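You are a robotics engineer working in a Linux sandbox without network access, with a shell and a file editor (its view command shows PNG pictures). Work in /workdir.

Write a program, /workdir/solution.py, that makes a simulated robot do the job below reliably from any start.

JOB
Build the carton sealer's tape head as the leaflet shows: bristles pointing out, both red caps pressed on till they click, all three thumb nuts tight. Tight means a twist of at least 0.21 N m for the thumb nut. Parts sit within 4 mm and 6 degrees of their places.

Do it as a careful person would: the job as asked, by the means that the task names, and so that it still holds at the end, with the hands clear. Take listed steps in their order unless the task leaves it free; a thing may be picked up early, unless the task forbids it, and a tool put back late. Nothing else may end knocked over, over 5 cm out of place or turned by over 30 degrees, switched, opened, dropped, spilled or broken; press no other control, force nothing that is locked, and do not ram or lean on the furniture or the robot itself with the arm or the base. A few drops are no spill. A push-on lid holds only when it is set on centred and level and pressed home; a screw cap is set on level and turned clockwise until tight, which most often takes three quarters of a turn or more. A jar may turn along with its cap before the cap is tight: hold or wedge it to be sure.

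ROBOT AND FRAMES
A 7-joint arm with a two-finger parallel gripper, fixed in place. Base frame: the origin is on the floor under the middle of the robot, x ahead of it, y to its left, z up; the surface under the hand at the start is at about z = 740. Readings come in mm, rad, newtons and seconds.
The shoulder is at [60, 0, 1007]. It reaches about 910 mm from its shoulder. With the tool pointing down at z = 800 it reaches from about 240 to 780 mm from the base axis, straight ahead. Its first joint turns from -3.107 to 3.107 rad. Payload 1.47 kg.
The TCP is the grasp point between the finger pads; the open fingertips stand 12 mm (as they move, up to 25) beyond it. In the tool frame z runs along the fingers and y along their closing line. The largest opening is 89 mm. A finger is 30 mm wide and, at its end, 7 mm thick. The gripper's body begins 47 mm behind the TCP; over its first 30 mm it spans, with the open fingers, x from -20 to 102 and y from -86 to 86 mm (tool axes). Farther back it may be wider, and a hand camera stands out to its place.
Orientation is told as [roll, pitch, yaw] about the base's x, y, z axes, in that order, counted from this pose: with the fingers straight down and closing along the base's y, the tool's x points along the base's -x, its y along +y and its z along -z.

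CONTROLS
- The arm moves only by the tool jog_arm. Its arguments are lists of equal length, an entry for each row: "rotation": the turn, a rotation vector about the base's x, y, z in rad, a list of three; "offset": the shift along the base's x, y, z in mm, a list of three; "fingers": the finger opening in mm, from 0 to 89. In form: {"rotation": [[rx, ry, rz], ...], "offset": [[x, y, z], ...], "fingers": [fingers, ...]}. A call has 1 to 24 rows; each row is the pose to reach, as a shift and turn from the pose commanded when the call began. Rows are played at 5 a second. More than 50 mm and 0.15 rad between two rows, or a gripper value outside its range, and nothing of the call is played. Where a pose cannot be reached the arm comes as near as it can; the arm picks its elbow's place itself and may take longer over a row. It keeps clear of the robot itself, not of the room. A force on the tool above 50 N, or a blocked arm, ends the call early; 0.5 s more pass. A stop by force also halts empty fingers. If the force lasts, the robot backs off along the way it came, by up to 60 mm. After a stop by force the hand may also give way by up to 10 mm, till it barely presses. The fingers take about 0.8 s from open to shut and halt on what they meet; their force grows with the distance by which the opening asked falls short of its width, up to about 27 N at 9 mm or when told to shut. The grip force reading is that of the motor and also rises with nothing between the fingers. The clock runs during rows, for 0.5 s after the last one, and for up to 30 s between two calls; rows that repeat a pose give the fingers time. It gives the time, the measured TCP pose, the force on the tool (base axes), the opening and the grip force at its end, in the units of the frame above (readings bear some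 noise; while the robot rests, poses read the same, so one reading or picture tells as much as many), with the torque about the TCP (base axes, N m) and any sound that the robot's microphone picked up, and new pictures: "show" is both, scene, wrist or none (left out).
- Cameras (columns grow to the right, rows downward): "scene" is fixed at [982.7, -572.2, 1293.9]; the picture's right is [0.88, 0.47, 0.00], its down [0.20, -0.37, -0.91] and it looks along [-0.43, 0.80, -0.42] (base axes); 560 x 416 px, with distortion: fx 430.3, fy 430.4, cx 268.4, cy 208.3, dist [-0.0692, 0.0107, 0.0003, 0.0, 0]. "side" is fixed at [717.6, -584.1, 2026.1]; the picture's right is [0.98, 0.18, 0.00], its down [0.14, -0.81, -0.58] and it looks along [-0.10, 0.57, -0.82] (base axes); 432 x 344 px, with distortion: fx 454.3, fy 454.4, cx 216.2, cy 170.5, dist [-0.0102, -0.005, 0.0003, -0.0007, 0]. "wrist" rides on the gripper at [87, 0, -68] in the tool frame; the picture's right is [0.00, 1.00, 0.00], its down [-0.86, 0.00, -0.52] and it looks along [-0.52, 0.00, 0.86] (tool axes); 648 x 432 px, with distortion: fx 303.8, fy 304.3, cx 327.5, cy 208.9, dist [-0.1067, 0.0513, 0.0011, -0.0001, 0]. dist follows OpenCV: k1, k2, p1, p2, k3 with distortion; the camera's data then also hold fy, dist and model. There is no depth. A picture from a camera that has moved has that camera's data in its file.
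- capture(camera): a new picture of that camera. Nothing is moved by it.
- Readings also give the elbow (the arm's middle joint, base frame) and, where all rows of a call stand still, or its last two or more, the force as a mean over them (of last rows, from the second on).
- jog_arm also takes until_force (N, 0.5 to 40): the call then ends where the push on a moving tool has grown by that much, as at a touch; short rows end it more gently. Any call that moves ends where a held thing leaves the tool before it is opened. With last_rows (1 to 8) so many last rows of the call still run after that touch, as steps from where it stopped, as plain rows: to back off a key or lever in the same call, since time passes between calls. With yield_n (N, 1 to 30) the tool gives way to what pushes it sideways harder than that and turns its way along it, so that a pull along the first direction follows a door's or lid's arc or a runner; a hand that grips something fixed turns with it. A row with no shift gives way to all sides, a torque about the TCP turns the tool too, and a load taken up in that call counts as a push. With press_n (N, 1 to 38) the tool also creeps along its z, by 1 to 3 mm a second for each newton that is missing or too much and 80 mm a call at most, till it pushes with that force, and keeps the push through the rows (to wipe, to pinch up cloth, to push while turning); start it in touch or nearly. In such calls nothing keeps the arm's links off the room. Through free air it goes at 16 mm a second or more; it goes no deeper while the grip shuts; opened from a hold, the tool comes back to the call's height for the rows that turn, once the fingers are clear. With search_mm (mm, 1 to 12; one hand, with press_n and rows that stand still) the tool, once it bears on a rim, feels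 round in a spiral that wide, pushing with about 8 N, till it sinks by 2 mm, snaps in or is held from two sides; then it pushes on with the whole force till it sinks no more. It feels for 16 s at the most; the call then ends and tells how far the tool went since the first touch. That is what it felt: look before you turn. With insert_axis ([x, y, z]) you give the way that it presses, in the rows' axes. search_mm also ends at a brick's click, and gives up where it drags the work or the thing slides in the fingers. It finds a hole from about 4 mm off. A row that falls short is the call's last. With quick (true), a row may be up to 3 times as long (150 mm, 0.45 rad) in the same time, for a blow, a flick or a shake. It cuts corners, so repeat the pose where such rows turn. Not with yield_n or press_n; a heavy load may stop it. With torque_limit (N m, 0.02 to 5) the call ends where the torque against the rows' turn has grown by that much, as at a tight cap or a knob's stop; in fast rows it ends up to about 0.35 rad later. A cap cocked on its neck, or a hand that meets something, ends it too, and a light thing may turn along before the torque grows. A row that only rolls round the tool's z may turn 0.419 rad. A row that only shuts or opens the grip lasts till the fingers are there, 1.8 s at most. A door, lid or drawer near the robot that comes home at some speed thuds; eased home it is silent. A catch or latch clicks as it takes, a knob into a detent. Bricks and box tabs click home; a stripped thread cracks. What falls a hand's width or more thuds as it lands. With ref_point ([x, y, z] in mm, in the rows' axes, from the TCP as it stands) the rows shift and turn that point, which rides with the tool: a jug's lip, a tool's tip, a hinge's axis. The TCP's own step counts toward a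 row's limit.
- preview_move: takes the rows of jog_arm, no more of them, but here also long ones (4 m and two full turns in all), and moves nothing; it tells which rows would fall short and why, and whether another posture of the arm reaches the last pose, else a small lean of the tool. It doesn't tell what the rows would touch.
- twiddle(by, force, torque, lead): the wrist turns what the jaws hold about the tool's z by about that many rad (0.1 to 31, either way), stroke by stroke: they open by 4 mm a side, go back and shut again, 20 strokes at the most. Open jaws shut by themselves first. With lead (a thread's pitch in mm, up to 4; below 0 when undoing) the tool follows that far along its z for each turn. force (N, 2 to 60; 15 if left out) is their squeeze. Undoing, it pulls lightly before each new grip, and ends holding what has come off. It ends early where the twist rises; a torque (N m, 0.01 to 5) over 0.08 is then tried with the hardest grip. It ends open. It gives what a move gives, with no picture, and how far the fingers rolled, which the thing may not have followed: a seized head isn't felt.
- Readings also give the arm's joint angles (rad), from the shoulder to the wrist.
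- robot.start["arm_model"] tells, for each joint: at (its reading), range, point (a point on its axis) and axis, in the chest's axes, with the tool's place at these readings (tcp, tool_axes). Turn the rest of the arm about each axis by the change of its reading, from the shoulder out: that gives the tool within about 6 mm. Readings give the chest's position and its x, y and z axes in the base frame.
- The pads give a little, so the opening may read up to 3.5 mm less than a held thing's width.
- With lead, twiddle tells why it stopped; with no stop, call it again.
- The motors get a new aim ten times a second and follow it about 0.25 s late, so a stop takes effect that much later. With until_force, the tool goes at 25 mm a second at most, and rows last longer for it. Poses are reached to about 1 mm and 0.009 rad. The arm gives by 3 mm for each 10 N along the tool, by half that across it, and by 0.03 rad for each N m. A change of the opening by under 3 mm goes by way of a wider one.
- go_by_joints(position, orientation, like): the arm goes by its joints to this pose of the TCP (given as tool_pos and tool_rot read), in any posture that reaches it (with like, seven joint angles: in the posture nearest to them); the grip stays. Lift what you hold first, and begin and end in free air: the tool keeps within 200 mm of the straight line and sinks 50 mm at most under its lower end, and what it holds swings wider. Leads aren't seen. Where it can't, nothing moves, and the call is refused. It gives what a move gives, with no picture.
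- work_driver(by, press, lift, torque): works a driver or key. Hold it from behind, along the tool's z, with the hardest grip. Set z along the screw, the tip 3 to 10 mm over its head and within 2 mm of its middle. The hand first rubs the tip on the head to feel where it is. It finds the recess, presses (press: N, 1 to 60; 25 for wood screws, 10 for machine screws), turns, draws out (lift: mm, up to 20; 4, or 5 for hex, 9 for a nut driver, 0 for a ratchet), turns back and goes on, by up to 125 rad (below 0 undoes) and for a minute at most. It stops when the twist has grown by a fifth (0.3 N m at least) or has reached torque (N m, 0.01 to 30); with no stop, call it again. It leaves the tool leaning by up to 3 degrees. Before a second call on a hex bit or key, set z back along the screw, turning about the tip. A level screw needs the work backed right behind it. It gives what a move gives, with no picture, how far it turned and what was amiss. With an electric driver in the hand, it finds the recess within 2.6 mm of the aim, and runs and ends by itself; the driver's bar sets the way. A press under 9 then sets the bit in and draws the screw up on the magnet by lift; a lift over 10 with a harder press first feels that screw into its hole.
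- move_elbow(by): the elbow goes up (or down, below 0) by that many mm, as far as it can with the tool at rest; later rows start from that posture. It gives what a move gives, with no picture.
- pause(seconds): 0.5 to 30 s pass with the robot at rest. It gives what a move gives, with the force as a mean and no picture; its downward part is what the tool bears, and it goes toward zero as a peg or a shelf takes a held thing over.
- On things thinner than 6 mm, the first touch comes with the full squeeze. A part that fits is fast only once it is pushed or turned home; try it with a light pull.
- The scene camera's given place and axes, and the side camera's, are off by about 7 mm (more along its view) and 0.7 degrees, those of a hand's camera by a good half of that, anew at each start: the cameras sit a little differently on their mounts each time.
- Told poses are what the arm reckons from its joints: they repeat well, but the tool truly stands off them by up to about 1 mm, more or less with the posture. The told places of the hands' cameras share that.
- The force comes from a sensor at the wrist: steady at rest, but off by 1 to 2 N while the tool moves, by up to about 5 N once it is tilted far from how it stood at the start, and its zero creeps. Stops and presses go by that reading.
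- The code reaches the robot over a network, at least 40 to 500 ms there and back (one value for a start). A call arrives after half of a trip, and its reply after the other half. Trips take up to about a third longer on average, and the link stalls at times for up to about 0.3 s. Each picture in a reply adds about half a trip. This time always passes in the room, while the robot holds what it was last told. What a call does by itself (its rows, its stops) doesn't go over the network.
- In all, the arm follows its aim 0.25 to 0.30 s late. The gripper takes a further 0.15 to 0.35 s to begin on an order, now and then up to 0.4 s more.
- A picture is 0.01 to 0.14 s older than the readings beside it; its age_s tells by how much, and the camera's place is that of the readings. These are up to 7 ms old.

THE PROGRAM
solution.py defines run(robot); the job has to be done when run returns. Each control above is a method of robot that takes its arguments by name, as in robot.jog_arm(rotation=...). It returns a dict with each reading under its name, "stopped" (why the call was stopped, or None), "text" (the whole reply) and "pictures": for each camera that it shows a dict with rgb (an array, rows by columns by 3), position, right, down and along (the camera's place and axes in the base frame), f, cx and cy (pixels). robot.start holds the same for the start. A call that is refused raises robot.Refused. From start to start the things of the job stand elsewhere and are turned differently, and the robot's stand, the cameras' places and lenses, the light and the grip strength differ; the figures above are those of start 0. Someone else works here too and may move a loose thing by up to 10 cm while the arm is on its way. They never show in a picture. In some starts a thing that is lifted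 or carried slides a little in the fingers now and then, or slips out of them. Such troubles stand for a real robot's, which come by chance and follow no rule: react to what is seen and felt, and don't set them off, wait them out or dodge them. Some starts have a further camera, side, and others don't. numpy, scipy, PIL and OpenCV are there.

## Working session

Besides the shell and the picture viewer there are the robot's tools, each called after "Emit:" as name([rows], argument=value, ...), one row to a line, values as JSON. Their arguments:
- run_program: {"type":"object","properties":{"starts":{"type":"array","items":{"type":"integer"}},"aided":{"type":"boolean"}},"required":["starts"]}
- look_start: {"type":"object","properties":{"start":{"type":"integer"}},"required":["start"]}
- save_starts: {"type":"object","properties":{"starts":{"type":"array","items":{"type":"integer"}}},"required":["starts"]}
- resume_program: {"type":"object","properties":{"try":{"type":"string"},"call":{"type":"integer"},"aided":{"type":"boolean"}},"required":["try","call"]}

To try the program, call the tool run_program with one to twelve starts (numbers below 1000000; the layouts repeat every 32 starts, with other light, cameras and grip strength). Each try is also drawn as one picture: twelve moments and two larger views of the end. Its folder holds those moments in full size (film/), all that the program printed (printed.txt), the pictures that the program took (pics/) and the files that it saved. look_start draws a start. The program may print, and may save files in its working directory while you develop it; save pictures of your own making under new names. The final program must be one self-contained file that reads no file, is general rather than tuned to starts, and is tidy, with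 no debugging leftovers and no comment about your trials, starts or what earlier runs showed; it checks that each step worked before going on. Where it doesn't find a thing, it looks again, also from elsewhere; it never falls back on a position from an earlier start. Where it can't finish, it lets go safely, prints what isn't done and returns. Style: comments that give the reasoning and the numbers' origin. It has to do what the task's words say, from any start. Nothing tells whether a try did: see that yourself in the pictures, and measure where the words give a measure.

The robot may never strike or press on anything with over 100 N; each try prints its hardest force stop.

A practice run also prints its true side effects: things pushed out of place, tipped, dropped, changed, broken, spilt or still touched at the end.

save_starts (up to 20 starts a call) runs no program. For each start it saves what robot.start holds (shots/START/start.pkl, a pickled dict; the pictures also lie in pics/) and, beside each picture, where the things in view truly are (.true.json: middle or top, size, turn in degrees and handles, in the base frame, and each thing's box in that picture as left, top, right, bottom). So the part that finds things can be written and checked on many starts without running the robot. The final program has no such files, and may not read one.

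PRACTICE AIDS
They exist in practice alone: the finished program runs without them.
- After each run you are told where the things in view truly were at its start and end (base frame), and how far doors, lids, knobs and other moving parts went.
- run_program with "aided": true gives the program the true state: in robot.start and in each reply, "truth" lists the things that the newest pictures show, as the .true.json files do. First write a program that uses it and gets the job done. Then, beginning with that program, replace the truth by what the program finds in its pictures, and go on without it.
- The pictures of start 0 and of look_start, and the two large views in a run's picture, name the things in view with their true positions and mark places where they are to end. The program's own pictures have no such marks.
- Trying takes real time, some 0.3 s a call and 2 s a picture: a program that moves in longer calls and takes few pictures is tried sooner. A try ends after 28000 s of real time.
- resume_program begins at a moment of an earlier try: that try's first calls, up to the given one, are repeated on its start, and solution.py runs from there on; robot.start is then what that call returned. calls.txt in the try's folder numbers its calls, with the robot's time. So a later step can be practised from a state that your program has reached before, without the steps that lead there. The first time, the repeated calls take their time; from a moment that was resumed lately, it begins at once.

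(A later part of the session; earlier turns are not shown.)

```bash
cd /workdir && wc -l src/*.py && ls runs | tail -30
```

```text
   206 src/a_geom.py
   152 src/b_shapes.py
   250 src/c_vision.py
   280 src/d_search.py
    93 src/e_scene.py
   130 src/f_hand.py
   172 src/g_plan.py
   580 src/h_job.py
    17 src/z_run.py
  1880 total
011_start13
011_start14
011_start16
011_start19
011_start23
011_start26
011_start30
011_start4
011_start5
012_start3
013_src
013_start10
013_start11
013_start15
013_start6
013_start7
013_start9
014_src
014_start40
014_start49
014_start50
014_start52
014_start53
014_start54
014_start56
014_start57
014_start59
014_start60
014_start61
014_start63
```

```bash
cd /workdir && cat src/a_geom.py src/b_shapes.py src/c_vision.py
```

```text
import collections
import functools
import itertools

import cv2
import numpy as np
from numpy.linalg import inv
from scipy import ndimage
from scipy.optimize import least_squares
from scipy.spatial import ConvexHull
from scipy.spatial.transform import Rotation

# ----------------------------------------------------------------------------------------
# Poses: 4 x 4 matrices, mm and rad.
# ----------------------------------------------------------------------------------------

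BENCH = 740.0                           # height of the bench top, from the robot's data sheet
X, Y, Z = np.eye(3)
TOOL_DOWN = np.diag([-1.0, 1.0, -1.0])  # the tool's axes at roll = pitch = yaw = 0


def pose(shift=(0, 0, 0), turn=(0, 0, 0)):
    """Pose from a shift and a rotation (vector or matrix)."""
    T = np.eye(4)
    turn = np.asarray(turn, float)
    T[:3, :3] = turn if turn.ndim == 2 else cv2.Rodrigues(turn)[0]
    T[:3, 3] = shift
    return T


def apply(T, points):
    return np.asarray(points, float) @ T[:3, :3].T + T[:3, 3]


def rotvec(T):
    return Rotation.from_matrix(T[:3, :3]).as_rotvec()


def shifted(T, shift):
    return pose(shift) @ T


def nudged(T, twist):
    """T shifted by twist[:3] and turned about its own origin by twist[3:], in outer axes."""
    return pose(T[:3, 3] + twist[:3], pose(turn=twist[3:])[:3, :3] @ T[:3, :3])


def twist_between(A, B):
    """The twist with which nudged() takes A to B."""
    return np.r_[B[:3, 3] - A[:3, 3], rotvec(B[:3, :3] @ A[:3, :3].T)]


def norm(v):
    return float(np.linalg.norm(v))


def unit(v):
    return v / np.maximum(np.linalg.norm(v, axis=-1, keepdims=True), 1e-9)


def wrap(angle):
    return (angle + np.pi) % (2 * np.pi) - np.pi


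def heading(v):
    return float(np.arctan2(v[1], v[0]))


def lean(T):
    """Angle between a pose's z axis and the vertical."""
    return float(np.arccos(np.clip(T[2, 2], -1, 1)))


# ----------------------------------------------------------------------------------------
# Solids. Every thing is a few upright cylinders and convex prisms. The same solids give the
# outlines to look for, what hides what, and the clearance of the hand.
# ----------------------------------------------------------------------------------------

EDGE_STEP = 2.0  # mm between edge samples: about 4 px in a close picture


def line(a, b):
    """Samples of a straight edge as rows of point and tangent, kept off its corners."""
    a, b = np.asarray(a, float), np.asarray(b, float)
    count = int(np.clip(norm(b - a) / EDGE_STEP, 2, 60))
    t = np.linspace(0, 1, count + 2)[1:-1, None]
    return np.c_[a + t * (b - a), np.tile(unit(b - a), (count, 1))]


def circle(x, y, z, radius):
    t = np.linspace(0, 2 * np.pi, 4 * max(4, int(2.4 * radius / EDGE_STEP)), endpoint=False)
    cos, sin = np.cos(t), np.sin(t)
    return np.c_[x + radius * cos, y + radius * sin, z + 0 * t, -sin, cos, 0 * t]


def outline(corners, z):
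    return np.vstack([line((*a, z), (*b, z)) for a, b in zip(corners, np.roll(corners, -1, 0))])


def rectangle(x0, x1, y0, y1):
    return [(x0, y0), (x1, y0), (x1, y1), (x0, y1)]


def span_inside(start, rate):
    """Range of t in which start + rate * t <= 0 holds in every column."""
    t = -start / np.where(np.abs(rate) < 1e-9, 1e-9, rate)
    falling = rate <= -1e-9
    return np.where(falling, t, -np.inf).max(1), np.where(falling, np.inf, t).min(1)


class Block:
    """The convex hull of some points."""

    def __init__(self, points, colour=None):
        self.hull, self.colour = np.array(points, float), colour
        hull = ConvexHull(self.hull)
        faces = np.unique(hull.equations.round(6) + 0.0, axis=0)
        self.normals, self.levels, self.triangles = faces[:, :3], -faces[:, 3], self.hull[hull.simplices]

    def distance(self, points):
        """Distance to the farthest face plane: exact off a face, too small off a corner."""
        return (points @ self.normals.T - self.levels).max(1)

    def crossing(self, eye, rays, grow):
        return span_inside(self.normals @ eye - self.levels - grow, rays @ self.normals.T)

    def skin(self, step):
        """Points all over the surface, about a step apart."""
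        points = []
        for a, b, c in self.triangles:
            u, v = np.meshgrid(*[np.linspace(0, 1, int(2 * norm(end - a) / step) + 2) for end in (b, c)])
            points.append(a + np.c_[u[u + v <= 1], v[u + v <= 1]] @ [b - a, c - a])
        points = np.vstack([self.hull] + points)
        return points[np.unique((points / step).round().astype(int), axis=0, return_index=True)[1]]


class Prism(Block):
    def __init__(self, corners, z0, z1, colour):
        super().__init__([(*c, z) for z in (z0, z1) for c in corners], colour)
        self.corners, self.z0, self.z1 = np.array(corners, float), z0, z1

    def edges(self):
        uprights = [line((*c, self.z0), (*c, self.z1)) for c in self.corners]
        return np.vstack([outline(self.corners, self.z0), outline(self.corners, self.z1)] + uprights)


class Cylinder:
    def __init__(self, x, y, radius, z0, z1, colour):
        self.centre, self.radius = np.array([x, y], float), radius
        self.z0, self.z1, self.colour = z0, z1, colour
        self.rims = np.vstack([circle(x, y, z, radius) for z in (z0, z1)])
        self.hull = self.rims[:, :3]

    def distance(self, points):
        beside = np.linalg.norm(points[:, :2] - self.centre, axis=1) - self.radius
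        return np.max([beside, self.z0 - points[:, 2], points[:, 2] - self.z1], axis=0)

    def crossing(self, eye, rays, grow):
        enter, leave = span_inside(np.array([eye[2] - self.z1, self.z0 - eye[2]]) - grow, rays[:, 2:] * [1, -1])
        off = eye[:2] - self.centre
        a, b = (rays[:, :2] ** 2).sum(1) + 1e-9, rays[:, :2] @ off
        root = np.sqrt(np.maximum(b * b - a * (off @ off - (self.radius + grow) ** 2), 0))
        return np.maximum(enter, (-b - root) / a), np.minimum(leave, (-b + root) / a)

    def skin(self, step):
        heights = np.linspace(self.z0, self.z1, int((self.z1 - self.z0) / step) + 2)
        return np.vstack([circle(*self.centre, z, self.radius)[::2, :3] for z in heights])

    def contour(self, eye):
        """Its outline as the eye sees it. The rims count only where they are part of that, as
        elsewhere their chamfers show two edges. Of a bare pin only the flanks count."""
        off, rims = eye[:2] - self.centre, self.rims
        mantle_shows = (rims[:, :2] - self.centre) @ off > self.radius ** 2
        end_shows = np.where(rims[:, 2] == self.z1, eye[2] > self.z1, eye[2] < self.z0)
        edges = [rims[(mantle_shows != end_shows) & (self.colour is not None)]]
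        if norm(off) > 1.5 * self.radius:
            for angle in heading(off) + np.arccos(self.radius / norm(off)) * np.array([-1, 1]):
                foot = self.centre + self.radius * np.array([np.cos(angle), np.sin(angle)])
                edges.append(line((*foot, self.z0), (*foot, self.z1)))
        return np.vstack(edges)


def box(x0, x1, y0, y1, z0, z1, colour=None):
    return Prism(rectangle(x0, x1, y0, y1), z0, z1, colour)


def surface_samples(solids, count, dice):
    """Random points on the solids' surfaces, evenly spread, and the normals there."""
    hulls = [ConvexHull(solid.hull) for solid in solids]
    triangles = np.vstack([hull.points[hull.simplices] for hull in hulls])
    areas = np.linalg.norm(np.cross(triangles[:, 1] - triangles[:, 0], triangles[:, 2] - triangles[:, 0]), axis=1)
    picks = dice.choice(len(areas), count, p=areas / areas.sum())
    points = np.einsum("ni,nij->nj", dice.dirichlet((1, 1, 1), count), triangles[picks])
    return points, np.vstack([hull.equations[:, :3] for hull in hulls])[picks]


def hidden_by(solids, T, eye, points, grow):
    """Which points lie behind the solids at pose T, these being grown by so many mm."""
    back = inv(T)
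    eye, points = apply(back, eye), apply(back, points)
    hidden = np.zeros(len(points), bool)
    for solid in solids:
        enter, leave = solid.crossing(eye, points - eye, grow)
        hidden |= np.maximum(enter, 0) < np.minimum(leave, 1)
    return hidden


# ----------------------------------------------------------------------------------------
# The things on the bench. Their sizes were measured by fitting these models to close-up
# pictures, to about 0.2 mm. A thing's own frame has z up and its origin on its underside.
# ----------------------------------------------------------------------------------------

UNSEEN, MAT, PALE, BLACK, YELLOW, ORANGE, RED, BLUE, WOOD = range(9)


class Shape:
    """solids: its body. edges: those that show well, besides its cylinders' contours. colours:
    the colour classes that fill its outline. levels: the heights at which it may be laid out.
    tumbles: the turns that it can come to rest in after a fall, the handiest first. round_:
    alike from all sides of its z axis. flips: other turns that leave it as it was."""

    def __init__(self, name, solids, edges, colours, levels=(0,), tumbles=(), round_=False, flips=()):
        self.name, self.solids, self.edges = name, solids, np.vstack([np.zeros((0, 6)), *edges])
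        self.colours, self.levels, self.round, self.flips = colours, levels, round_, [pose(), *flips]
        self.painted = [solid for solid in solids if solid.colour is not None]  # bare pins mirror any colour
        self.hull = np.vstack([solid.hull for solid in solids])
        self.middle = (self.hull.min(0) + self.hull.max(0)) / 2
        self.radius = np.linalg.norm(self.hull - self.middle, axis=1).max()
        self.height = self.hull[:, 2].max()
        self.bounds = box(*np.c_[self.hull.min(0), self.hull.max(0)].ravel())
        self.skin = np.vstack([solid.skin(2.5 if self.radius < 150 else 8.0) for solid in solids])
        self.rests = [pose()] + [grounded(self.hull, turn) for turn in tumbles]


def grounded(hull, turn):
    """The pose that turns a hull and puts its lowest point at z = 0."""
    return pose(-apply(pose(turn=turn), hull)[:, 2].min() * Z, turn)


def pin(x, y, radius, z0, top):
    """A pin's shank and the rim of its end face, inside a chamfer of about 0.3 radii."""
    return Cylinder(x, y, radius, z0, top - 0.3 * radius, None), circle(x, y, top, 0.7 * radius)


def tube(name, radius, height, bore, colours):
    """A roller or spacer, without its chamfers. It may stand on a peg of the board."""
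    body = Cylinder(0, 0, radius, 1.1, height - 0.55, colours[0])
    return Shape(name, [body], [circle(0, 0, 0, bore), circle(0, 0, height, bore)], colours,
                 (0, BOARD_HEIGHT), [np.pi / 2 * Y], True, [pose((height + 0.55) * Z, np.pi * X)])


DECK = 8.0                                           # top face of the side plate
STUDS = [(-110.0, 44.5), (110.0, 44.5), (0.0, -3.5)]
STUD_TOP, PIN_TOP, COLLAR_TOP = 88.5, 69.2, 14.0
STOP_PIN_TOP, BRUSH_PIN_TOP = 19.2, 38.2
ARM_THICKNESS, LINK_PIN_TOP, AXLE_TOP = 8.0, 24.0, 69.6
LINK_PIN_X, AXLE_X = 54.1, 90.0                      # along a swing arm, from its hub
REST_HEIGHT = 16.0                                   # the wooden rests of link bar and cover plate
BOARD_HEIGHT = 9.0
COVER_LEVEL, COVER_TOP = DECK + 62, DECK + 66        # on the spacers
ARM_SPREAD = np.radians(35)                          # as the stop pins set it


def side_plate():
    deck = Prism([(-125, 61.5), (-125, -23.5), (-85, -61.5), (85, -61.5), (125, -23.5), (125, 61.5)], 0, DECK, PALE)
    pins = [pin(x, y, 3.9, DECK, STUD_TOP) for x, y in STUDS]
    pins += [pin(x, 41.5, 3.9, COLLAR_TOP, PIN_TOP) for x in (-72, 0, 72)]
    for side in (-1, 1):
        pins += [pin(42 * side, 10.5, 4.9, DECK, PIN_TOP), pin(59.2 * side, -14.1, 2.4, DECK, STOP_PIN_TOP),
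                 pin(12 * side, -51.5, 2.6, DECK, BRUSH_PIN_TOP)]
    shanks, ends = zip(*pins)
    return Shape("side plate", [deck, *shanks], [outline(deck.corners, DECK), *ends], [PALE])


def swing_arm():
    bar, hub = box(-12, 102, -12, 12, 0, ARM_THICKNESS, YELLOW), Cylinder(0, 0, 11, ARM_THICKNESS, 60, YELLOW)
    shanks, ends = zip(pin(LINK_PIN_X, 0, 2.5, ARM_THICKNESS, LINK_PIN_TOP), pin(AXLE_X, 0, 3.9, ARM_THICKNESS, AXLE_TOP))
    edges = [outline(bar.corners, ARM_THICKNESS), circle(0, 0, 60.8, 5.6),
             circle(30, 0, ARM_THICKNESS, 3.6), *ends]
    return Shape("swing arm", [bar, hub, *shanks], edges, [YELLOW], tumbles=[1.59 * X, -1.59 * X])


def link_bar():
    bar = box(-82, 82, -7.9, 7.9, 0, 6.8, BLACK)
    edges = [bar.edges()] + [circle(x, 0, z, 3.5) for x in (-73, 73) for z in (0, 6.8)]
    flips = [pose(turn=np.pi * Z), pose(6.8 * Z, np.pi * X), pose(6.8 * Z, np.pi * Y)]
    return Shape("link bar", [bar], edges, [BLACK], (REST_HEIGHT, 0), flips=flips)


def tape_brush():
    block = box(-21.9, 21.9, -7, 7, 0, 60, BLUE)
    bristles = Prism([(-7.1, -27.2), (7.1, -27.2), (6.3, -7), (-6.3, -7)], 6, 54, BLACK)
    edges = [block.edges(), bristles.edges()] + [circle(x, 0, z, 3.5) for x in (-12, 12) for z in (0, 60)]
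    # It can lie on its back or side, and it can lie or stand propped on its bristles.
    tumbles = [rotvec(pose(turn=-np.pi / 2 * X) @ pose(turn=np.radians(roll) * Z)) for roll in (0, 90, 127.5)]
    tumbles.append(0.24 * X)
    return Shape("tape brush", [block, bristles], edges, [BLUE], tumbles=tumbles, flips=[pose(60 * Z, np.pi * Y)])


def cover_plate():
    solids = [box(-125, 125, -23.5, 61.5, 0, 3.9, PALE), box(-32, 32, -61.5, -23.5, 0, 3.9, PALE),
              Cylinder(0, 47.5, 6.8, 3.9, 15, BLACK), Cylinder(0, 47.5, 10.8, 15, 30.2, BLACK)]
    rim = [(-125, 61.5), (-125, -23.5), (-32, -23.5), (-32, -61.5), (32, -61.5), (32, -23.5), (125, -23.5), (125, 61.5)]
    edges = [outline(rim, 3.9), circle(-80, 4.5, 3.9, 18.9), circle(80, 4.5, 3.9, 18.9)]
    edges += [circle(x, y, 3.9, 4.7) for x, y in STUDS]
    return Shape("cover plate", solids, edges, [PALE, YELLOW], (0, REST_HEIGHT))


def retaining_cap():
    dome = Block(np.vstack([circle(0, 0, z, radius)[::2, :3] for z, radius in ((13.5, 7.5), (16.4, 3))]), RED)
    return Shape("red cap", [Cylinder(0, 0, 8.95, 0.5, 13.5, RED), dome], [circle(0, 0, 0, 4.8)], [RED, ORANGE],
                 tumbles=[np.pi / 2 * Y, np.pi * Y], round_=True)


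def thumb_nut():
    disc, boss = Cylinder(0, 0, 14.4, 5, 14.75, YELLOW), Cylinder(0, 0, 7.6, 0, 5, YELLOW)
    return Shape("thumb nut", [disc, boss], [circle(0, 0, z, 4.9) for z in (0, 15)],
                 [YELLOW], tumbles=[np.pi / 2 * Y, np.pi * Y], round_=True)


def leaflet():
    """A board 420 mm wide that leans back at 60 degrees, with the stand behind it."""
    corners = [(-210, 0, 5), (210, 0, 5), (210, 151, 265), (-210, 151, 265)]
    wedge = Block(corners + [(-210, 151, 5), (210, 151, 5)], PALE)
    return Shape("leaflet", [wedge], [line(corners[i - 1], corners[i]) for i in range(4)], [PALE, WOOD])


def parts_bin():
    """An open bin whose front is lower than its sides."""
    body = Block([(x, y, z) for x in (-68, 68) for y, z in [(0, 0), (0, 65), (45, 122), (215, 122), (215, 0)]], BLUE)
    return Shape("bin", [body], [outline(rectangle(-68, 68, 0, 215), 0)], [BLUE])


def peg_board():
    pegs = [Cylinder(x, y, 3.3, BOARD_HEIGHT, 33, WOOD) for x in (-93, -31, 31, 93) for y in (-35, 35)]
    board = box(-120, 120, -62, 62, 0, BOARD_HEIGHT, WOOD)
    return Shape("peg board", [board, *pegs], [outline(board.corners, BOARD_HEIGHT)], [WOOD])


PLATE, ARM, LINK, BRUSH, COVER = side_plate(), swing_arm(), link_bar(), tape_brush(), cover_plate()
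CAP, NUT, LEAFLET, BIN, BOARD = retaining_cap(), thumb_nut(), leaflet(), parts_bin(), peg_board()
RUBBER = tube("orange roller", 17.85, 50, 9.05, [ORANGE, RED])
GUIDE = tube("white roller", 11.0, 54, 4.8, [PALE])
BRASS = tube("brass roller", 12.65, 54, 4.9, [YELLOW])
SPACER = tube("black spacer", 8.8, 62, 4.9, [BLACK])
TUBES = [RUBBER, GUIDE, BRASS, SPACER]


class Thing:
    """One thing on the bench, with its pose in the base frame."""

    def __init__(self, shape, T):
        self.shape, self.T, self.mounted = shape, T, False

    @property
    def middle(self):
        return apply(self.T, self.shape.middle)


# ----------------------------------------------------------------------------------------
# The hand, in the tool frame.
# ----------------------------------------------------------------------------------------

OPEN = 89.0
CAMERA_PLACE = (87, 0, -68)  # roughly, from the data sheet; it looks back at the fingertips


def tip_z(opening):
    """How far the fingertips stand beyond the TCP: they swing on 55 mm links, which gives
    the data sheet's 12 mm when open and 25 mm at most."""
    return 11.6 - 42.0 + np.sqrt(55.0 ** 2 - (35.5 - (OPEN - opening) / 2) ** 2)


@functools.lru_cache(maxsize=None)
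def finger_solids(opening):
    """Each finger: a pad 7 mm thick with a narrower rib behind it that runs up into the
    linkage. Rows: half width, distance out from the pad's face, height above the tip."""
    pad = [(15.5, 0, 0), (15.5, 7.3, 0), (15.5, 0, 39), (15.5, 7.3, 39)]
    rib = [(15.5, 7.3, 1), (7.5, 13.5, 6), (7.5, 32, 58), (7.5, 42, 88), (15, 17, 46), (15, 4, 46), (15, 4, 88)]
    return [Block([(x * half, side * (opening / 2 + out), tip_z(opening) - up) for half, out, up in rows for x in (-1, 1)])
            for rows in (pad, rib) for side in (-1, 1)]


# Behind the fingers, from the data sheet and the scene camera's pictures: the gripper's body,
# the camera on its stalk, the tab opposite, and the wrist.
BODY = [Block([(x * wide, y * 52, z) for wide, z in ((20, -47), (40, -150)) for x in (-1, 1) for y in (-1, 1)]),
        box(30, 112, -16, 16, -135, -64), box(-60, -30, -8, 8, -128, -86), box(-46, 46, -46, 46, -295, -150)]
PALM = box(-20, 22, -56, 56, -77, -45)  # the body's front, 2 mm too large: it can show at a picture's foot


# ----------------------------------------------------------------------------------------
# Pictures. Only the wrist camera resolves the half millimetre that the fits need.
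# ----------------------------------------------------------------------------------------

MAT_TINT = np.array([0.76, 1.0, 0.87])  # colour of the bench's mat beside neutral grey


class View:
    """One wrist picture. T: the camera's true pose. hand: the tool's."""

    def __init__(self, picture, opening, camera):
        self.rgb = np.asarray(picture["rgb"], np.float32)
        self.size = np.array(self.rgb.shape[1::-1])
        self.focal = np.array([picture["f"], picture.get("fy", picture["f"])])
        self.centre = np.array([picture["cx"], picture["cy"]])
        self.dist = np.asarray(picture.get("dist", np.zeros(5)), float)
        axes = np.array([picture["right"], picture["down"], picture["along"]]).T
        self.told = pose(picture["position"], Rotation.from_matrix(axes).as_matrix())
        self.fingers, self.camera = finger_solids(round(opening)) + [PALM], camera

    @property
    def T(self):
        return self.told @ self.camera.error

    @property
    def hand(self):
        return self.told @ inv(self.camera.mount)

    def project(self, points):
        """Pixels of base-frame points; those far outside the picture stay far outside."""
        local = apply(inv(self.T), points)
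        xy = local[..., :2] / np.maximum(local[..., 2:], 1.0)
        xy /= np.maximum(np.linalg.norm(xy, axis=-1, keepdims=True) / 20, 1)
        r2 = np.minimum((xy ** 2).sum(-1, keepdims=True), 2.0)
        k1, k2, p1, p2, k3 = self.dist
        skew = 2 * xy @ np.array([[p2], [p1]])
        return (xy * (1 + r2 * (k1 + r2 * (k2 + r2 * k3)) + skew) + r2 * [p2, p1]) * self.focal + self.centre

    def inside(self, pixels, margin):
        return ((pixels > margin) & (pixels < self.size - 1 - margin)).all(-1)

    def shows(self, points):
        return self.inside(self.project(points), 0).any()

    def silhouette(self, solids, T, grow=0):
        mask = np.zeros(self.rgb.shape[:2], np.uint8)
        for solid in solids:
            fill_hull(mask, self.project(apply(T, solid.hull)), 1)
        return grown(mask, grow) > 0

    def colours(self):
        """The colour class of each pixel. The mat sets the white balance and the brightness."""
        rgb = cv2.GaussianBlur(self.rgb, (0, 0), 0.8) * self.camera.balance.astype(np.float32)
        hue, saturation, value = cv2.split(cv2.cvtColor(rgb, cv2.COLOR_RGB2HSV))
        red, green, blue = cv2.split(rgb + 2)
        mat = (green > 1.12 * red) & (green > 0.95 * blue) & (hue > 85)
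        value = value / (np.median(value[mat]) if mat.mean() > 0.03 else self.camera.mat_level)
        return np.select(
            [(saturation > 0.42) & (hue > 195) & (hue < 250) & (value > 0.2),
             (saturation > 0.55) & ((hue < 6) | (hue > 330)) & (value > 0.25),
             (saturation > 0.62) & (hue < 20) & (value > 0.25),
             (saturation > 0.62) & (hue > 34) & (hue < 85) & (value > 0.2),
             (saturation > 0.30) & (hue > 42) & (hue < 85) & (value > 0.35),
             (saturation > 0.28) & (hue > 15) & (hue <= 42) & (value > 0.35),
             (saturation > 0.30) & ((hue <= 15) | (hue > 330)) & (value > 0.6),
             mat & (value > 0.5),
             value < 0.68],
            [BLUE, RED, ORANGE, YELLOW, YELLOW, WOOD, RED, MAT, BLACK], PALE).astype(np.uint8)

    def colours_past_fingers(self):
        return np.where(self.silhouette(self.fingers, self.hand, self.camera.finger_margin), UNSEEN, self.colours)

    def visible_edges(self, thing, others):
        """The thing's edge samples that nothing hides: points, pixels and normals in the picture."""
        eye = self.T[:3, 3]
        own_eye = apply(inv(thing.T), eye)
        solids = thing.shape.solids
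        edges = np.vstack([thing.shape.edges] + [s.contour(own_eye) for s in solids if isinstance(s, Cylinder)])
        points, ahead = apply(thing.T, edges[:, :3]), apply(thing.T, edges[:, :3] + 0.1 * edges[:, 3:])
        # An edge seen end-on gives fewer samples, or they would all vote for the same few pixels.
        broadside = np.linalg.norm(np.cross(edges[:, 3:], unit(edges[:, :3] - own_eye)), axis=1)
        keep = np.diff(np.cumsum(np.minimum(2 * broadside, 1)).astype(int), prepend=0) > 0
        keep &= self.inside(self.project(points), 6)
        screens = [(solids, thing.T, -0.15), (self.fingers, self.hand, 0.8)]
        screens += [(other.shape.solids, other.T, 0.7) for other in others if may_hide(other, thing, eye)]
        for screen, T, grow in screens:
            keep[keep] = ~hidden_by(screen, T, eye, points[keep], grow)
        pixels = self.project(points[keep])
        return points[keep], pixels, unit(self.project(ahead[keep]) - pixels)[:, ::-1] * [1, -1]

    def find_edges(self, pixels, normals, reach):
        """For each sample, the offset along its normal to the likeliest colour step within
        reach, and how steep that step is (levels per pixel)."""
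        offsets = np.arange(-reach - 1.5, reach + 1.51, 0.5)
        across = pixels[:, None] + offsets[:, None] * normals[:, None]
        along = (normals[:, ::-1] * [1, -1])[:, None]
        profile = sum(cv2.remap(self.rgb, (across + k * along).astype(np.float32), None, cv2.INTER_CUBIC,
                                borderMode=cv2.BORDER_REPLICATE) for k in (-1, 0, 1)) / 3
        slope = np.linalg.norm(profile[:, 4:] - profile[:, :-4], axis=2) / 2
        before, here, after = slope[:, :-2], slope[:, 1:-1], slope[:, 2:]
        offsets = offsets[3:-3]
        merit = ((here >= before) & (here > after)) * np.sqrt(here) * np.exp(-(offsets / reach) ** 2)
        best = np.arange(len(pixels)), merit.argmax(1)
        a, b, c, found = before[best], here[best], after[best], merit[best] > 0
        return offsets[best[1]] + found * 0.25 * (a - c) / np.minimum(a - 2 * b + c, -1e-6), found * b


class Camera:
    """What is learnt about the wrist camera. mount: its told pose in the tool frame. error: its
    true pose in the frame of the told one."""

    def __init__(self):
        self.mount, self.error = pose(CAMERA_PLACE), pose()
        self.finger_margin = 20  # px: 6 mm of error in the mount, seen from 90 mm
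        self.balance, self.mat_level = np.ones(3), 100.0

    def learn_mount(self, mounts):
        """Averages some readings of the mount, each of which is rounded by up to 1 mm."""
        self.mount = nudged(mounts[0], np.mean([twist_between(mounts[0], mount) for mount in mounts], axis=0))

    def learn_colours(self, views):
        pixels = np.vstack([cv2.blur(view.rgb, (5, 5))[::4, ::4].reshape(-1, 3) for view in views])
        red, green, blue = pixels.T
        mat = np.median(pixels[(2 * green > 1.15 * (red + blue)) & (green > 1.05 * red) & (green > 40)], axis=0)
        self.balance, self.mat_level = MAT_TINT * mat[1] / mat, mat[1]


def fill_hull(image, pixels, value):
    cv2.fillConvexPoly(image, cv2.convexHull(np.round(pixels * 8).astype(np.int32)), value, shift=3)


def grown(mask, by):
    return cv2.dilate(mask.astype(np.uint8), cv2.getStructuringElement(cv2.MORPH_ELLIPSE, (2 * by + 1,) * 2))


def may_hide(screen, thing, eye):
    """Whether the spheres round two things overlap as the eye sees them."""
    a, b = screen.middle - eye, thing.middle - eye
    spread = sum(np.arcsin(min(1, t.shape.radius / norm(d))) for t, d in ((screen, a), (thing, b)))
    return screen is not thing and np.arccos(np.clip(unit(a) @ unit(b), -1, 1)) < spread


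# ----------------------------------------------------------------------------------------
# Fine poses: a model's edges are pulled onto the picture's edges by least squares.
# ----------------------------------------------------------------------------------------

FEW_EDGES = 25    # fewer samples than this can fit by chance
EDGE_NOISE = 1.0  # px; five times one sample's scatter, as neighbouring samples err together


def edge_equations(view, thing, others, reach):
    """Weighted offsets of the edges in one view, their derivatives by the thing's twist, and
    for each sample whether a clear edge lies within a pixel of it."""
    points, pixels, normals = view.visible_edges(thing, others)
    if len(points) < 4:
        return np.zeros((0, 6)), np.zeros(0), np.zeros(0, bool)
    offset, slope = view.find_edges(pixels, normals, reach)
    weight = np.sqrt((slope > 3) * np.minimum(slope / 15, 1) / (1 + (4 * offset / reach) ** 2)) / EDGE_NOISE
    by_shift = np.stack([((view.project(points + 0.01 * e) - pixels) * normals).sum(1) / 0.01 for e in np.eye(3)], 1)
    jacobian = np.c_[by_shift, np.cross(points - thing.T[:3, 3], by_shift)]
    return jacobian * weight[:, None], offset * weight, (slope > 3) & (np.abs(offset) < 1)


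def fit(thing, views, others, doubt, axes=np.eye(3), reaches=(6, 4, 2.5, 2, 2)):
    """Refines thing.T. doubt: how far it may be off at the outset, along and about the given
    axes. Returns the share of the edge samples that were found."""
    first, turn = thing.T, np.kron(np.eye(2), axes)
    prior = turn @ np.diag(1 / np.square(doubt)) @ turn.T
    found = np.zeros(0)
    for reach in reaches if views else ():
        J, offsets, found = (np.concatenate(rows) for rows in zip(*[edge_equations(v, thing, others, reach) for v in views]))
        thing.T = nudged(thing.T, np.linalg.solve(J.T @ J + prior, J.T @ offsets - prior @ twist_between(first, thing.T)))
    return found.sum() / max(len(found), FEW_EDGES)


def slide(thing, view, others, span, axes=(X, Y), toll=0.0):
    """Shifts the thing by up to span along two axes to where its edges meet the most contrast.
    That brings it within the few pixels from which fit() finds its way. toll: the share of
    contrast that each mm of shift has to gain."""
    points, _, normals = view.visible_edges(thing, others)
    if len(points) < 4:
        return
    step = 2.5 * norm(thing.middle - view.T[:3, 3]) / view.focal[0]  # 2.5 px
    steps = step * np.arange(-int(span / step), int(span / step) + 1)
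    shifts = (steps[:, None, None] * axes[0] + steps[None, :, None] * axes[1]).reshape(-1, 3)
    every = 1 + len(points) // 300
    pixels, normals = view.project(points[::every] + shifts[:, None]).astype(np.float32), normals[::every]
    smooth = cv2.GaussianBlur(view.rgb, (0, 0), 1.0)
    ahead, behind = (cv2.remap(smooth, pixels + np.float32(k * normals), None, cv2.INTER_LINEAR,
                               borderMode=cv2.BORDER_REPLICATE) for k in (1.5, -1.5))
    contrast = np.sqrt(np.minimum(np.linalg.norm(ahead - behind, axis=2), 40)).mean(1)
    thing.T = shifted(thing.T, shifts[(contrast * (1 - toll * np.linalg.norm(shifts, axis=1))).argmax()])


def calibrate(camera, plate, views):
    """Finds the camera's error from views all round the side plate: once it is allowed for,
    they all show the plate in one place, flat on the bench. Returns whether they then do."""
    sightings = {}
    for view in views:
        seen = Thing(PLATE, plate.T)
        slide(seen, view, [], 26)  # twice the mount's error, at three times its stated size
        if fit(seen, [view], [], (10, 10, 10, 0.015, 0.015, 0.05), reaches=(12, 10, 8, 6, 4, 3, 2, 2, 2)) > 0.7:
            sightings[view] = inv(view.T) @ seen.T
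    if len(sightings) < 3:
        return False
    level = pose((*plate.T[:2, 3], BENCH), heading(plate.T[:, 0]) * Z)
    # A sighting scatters by 0.4 mm and 1.5 mrad from 200 mm away, and more from farther off.
    scatter = np.outer([norm(seen[:3, 3]) / 200 for seen in sightings.values()], [0.4] * 3 + [0.0015] * 3)
    stated = np.array([4, 4, 10] + [0.007] * 3)  # the mount's error by the data sheet

    def misfits(x):
        plate.T, camera.error = nudged(level, np.r_[x[:2], 0, 0, 0, x[2]]), pose(x[3:6], x[6:])
        return np.array([twist_between(plate.T, view.T @ seen) for view, seen in sightings.items()]) / scatter

    best = least_squares(lambda x: np.r_[misfits(x).ravel(), x[3:] / stated], np.zeros(9), x_scale="jac", loss="soft_l1")
    camera.finger_margin = 4
    return (np.abs(misfits(best.x)[:, :3]).max(1) < 3).sum() > 0.7 * len(views)
```

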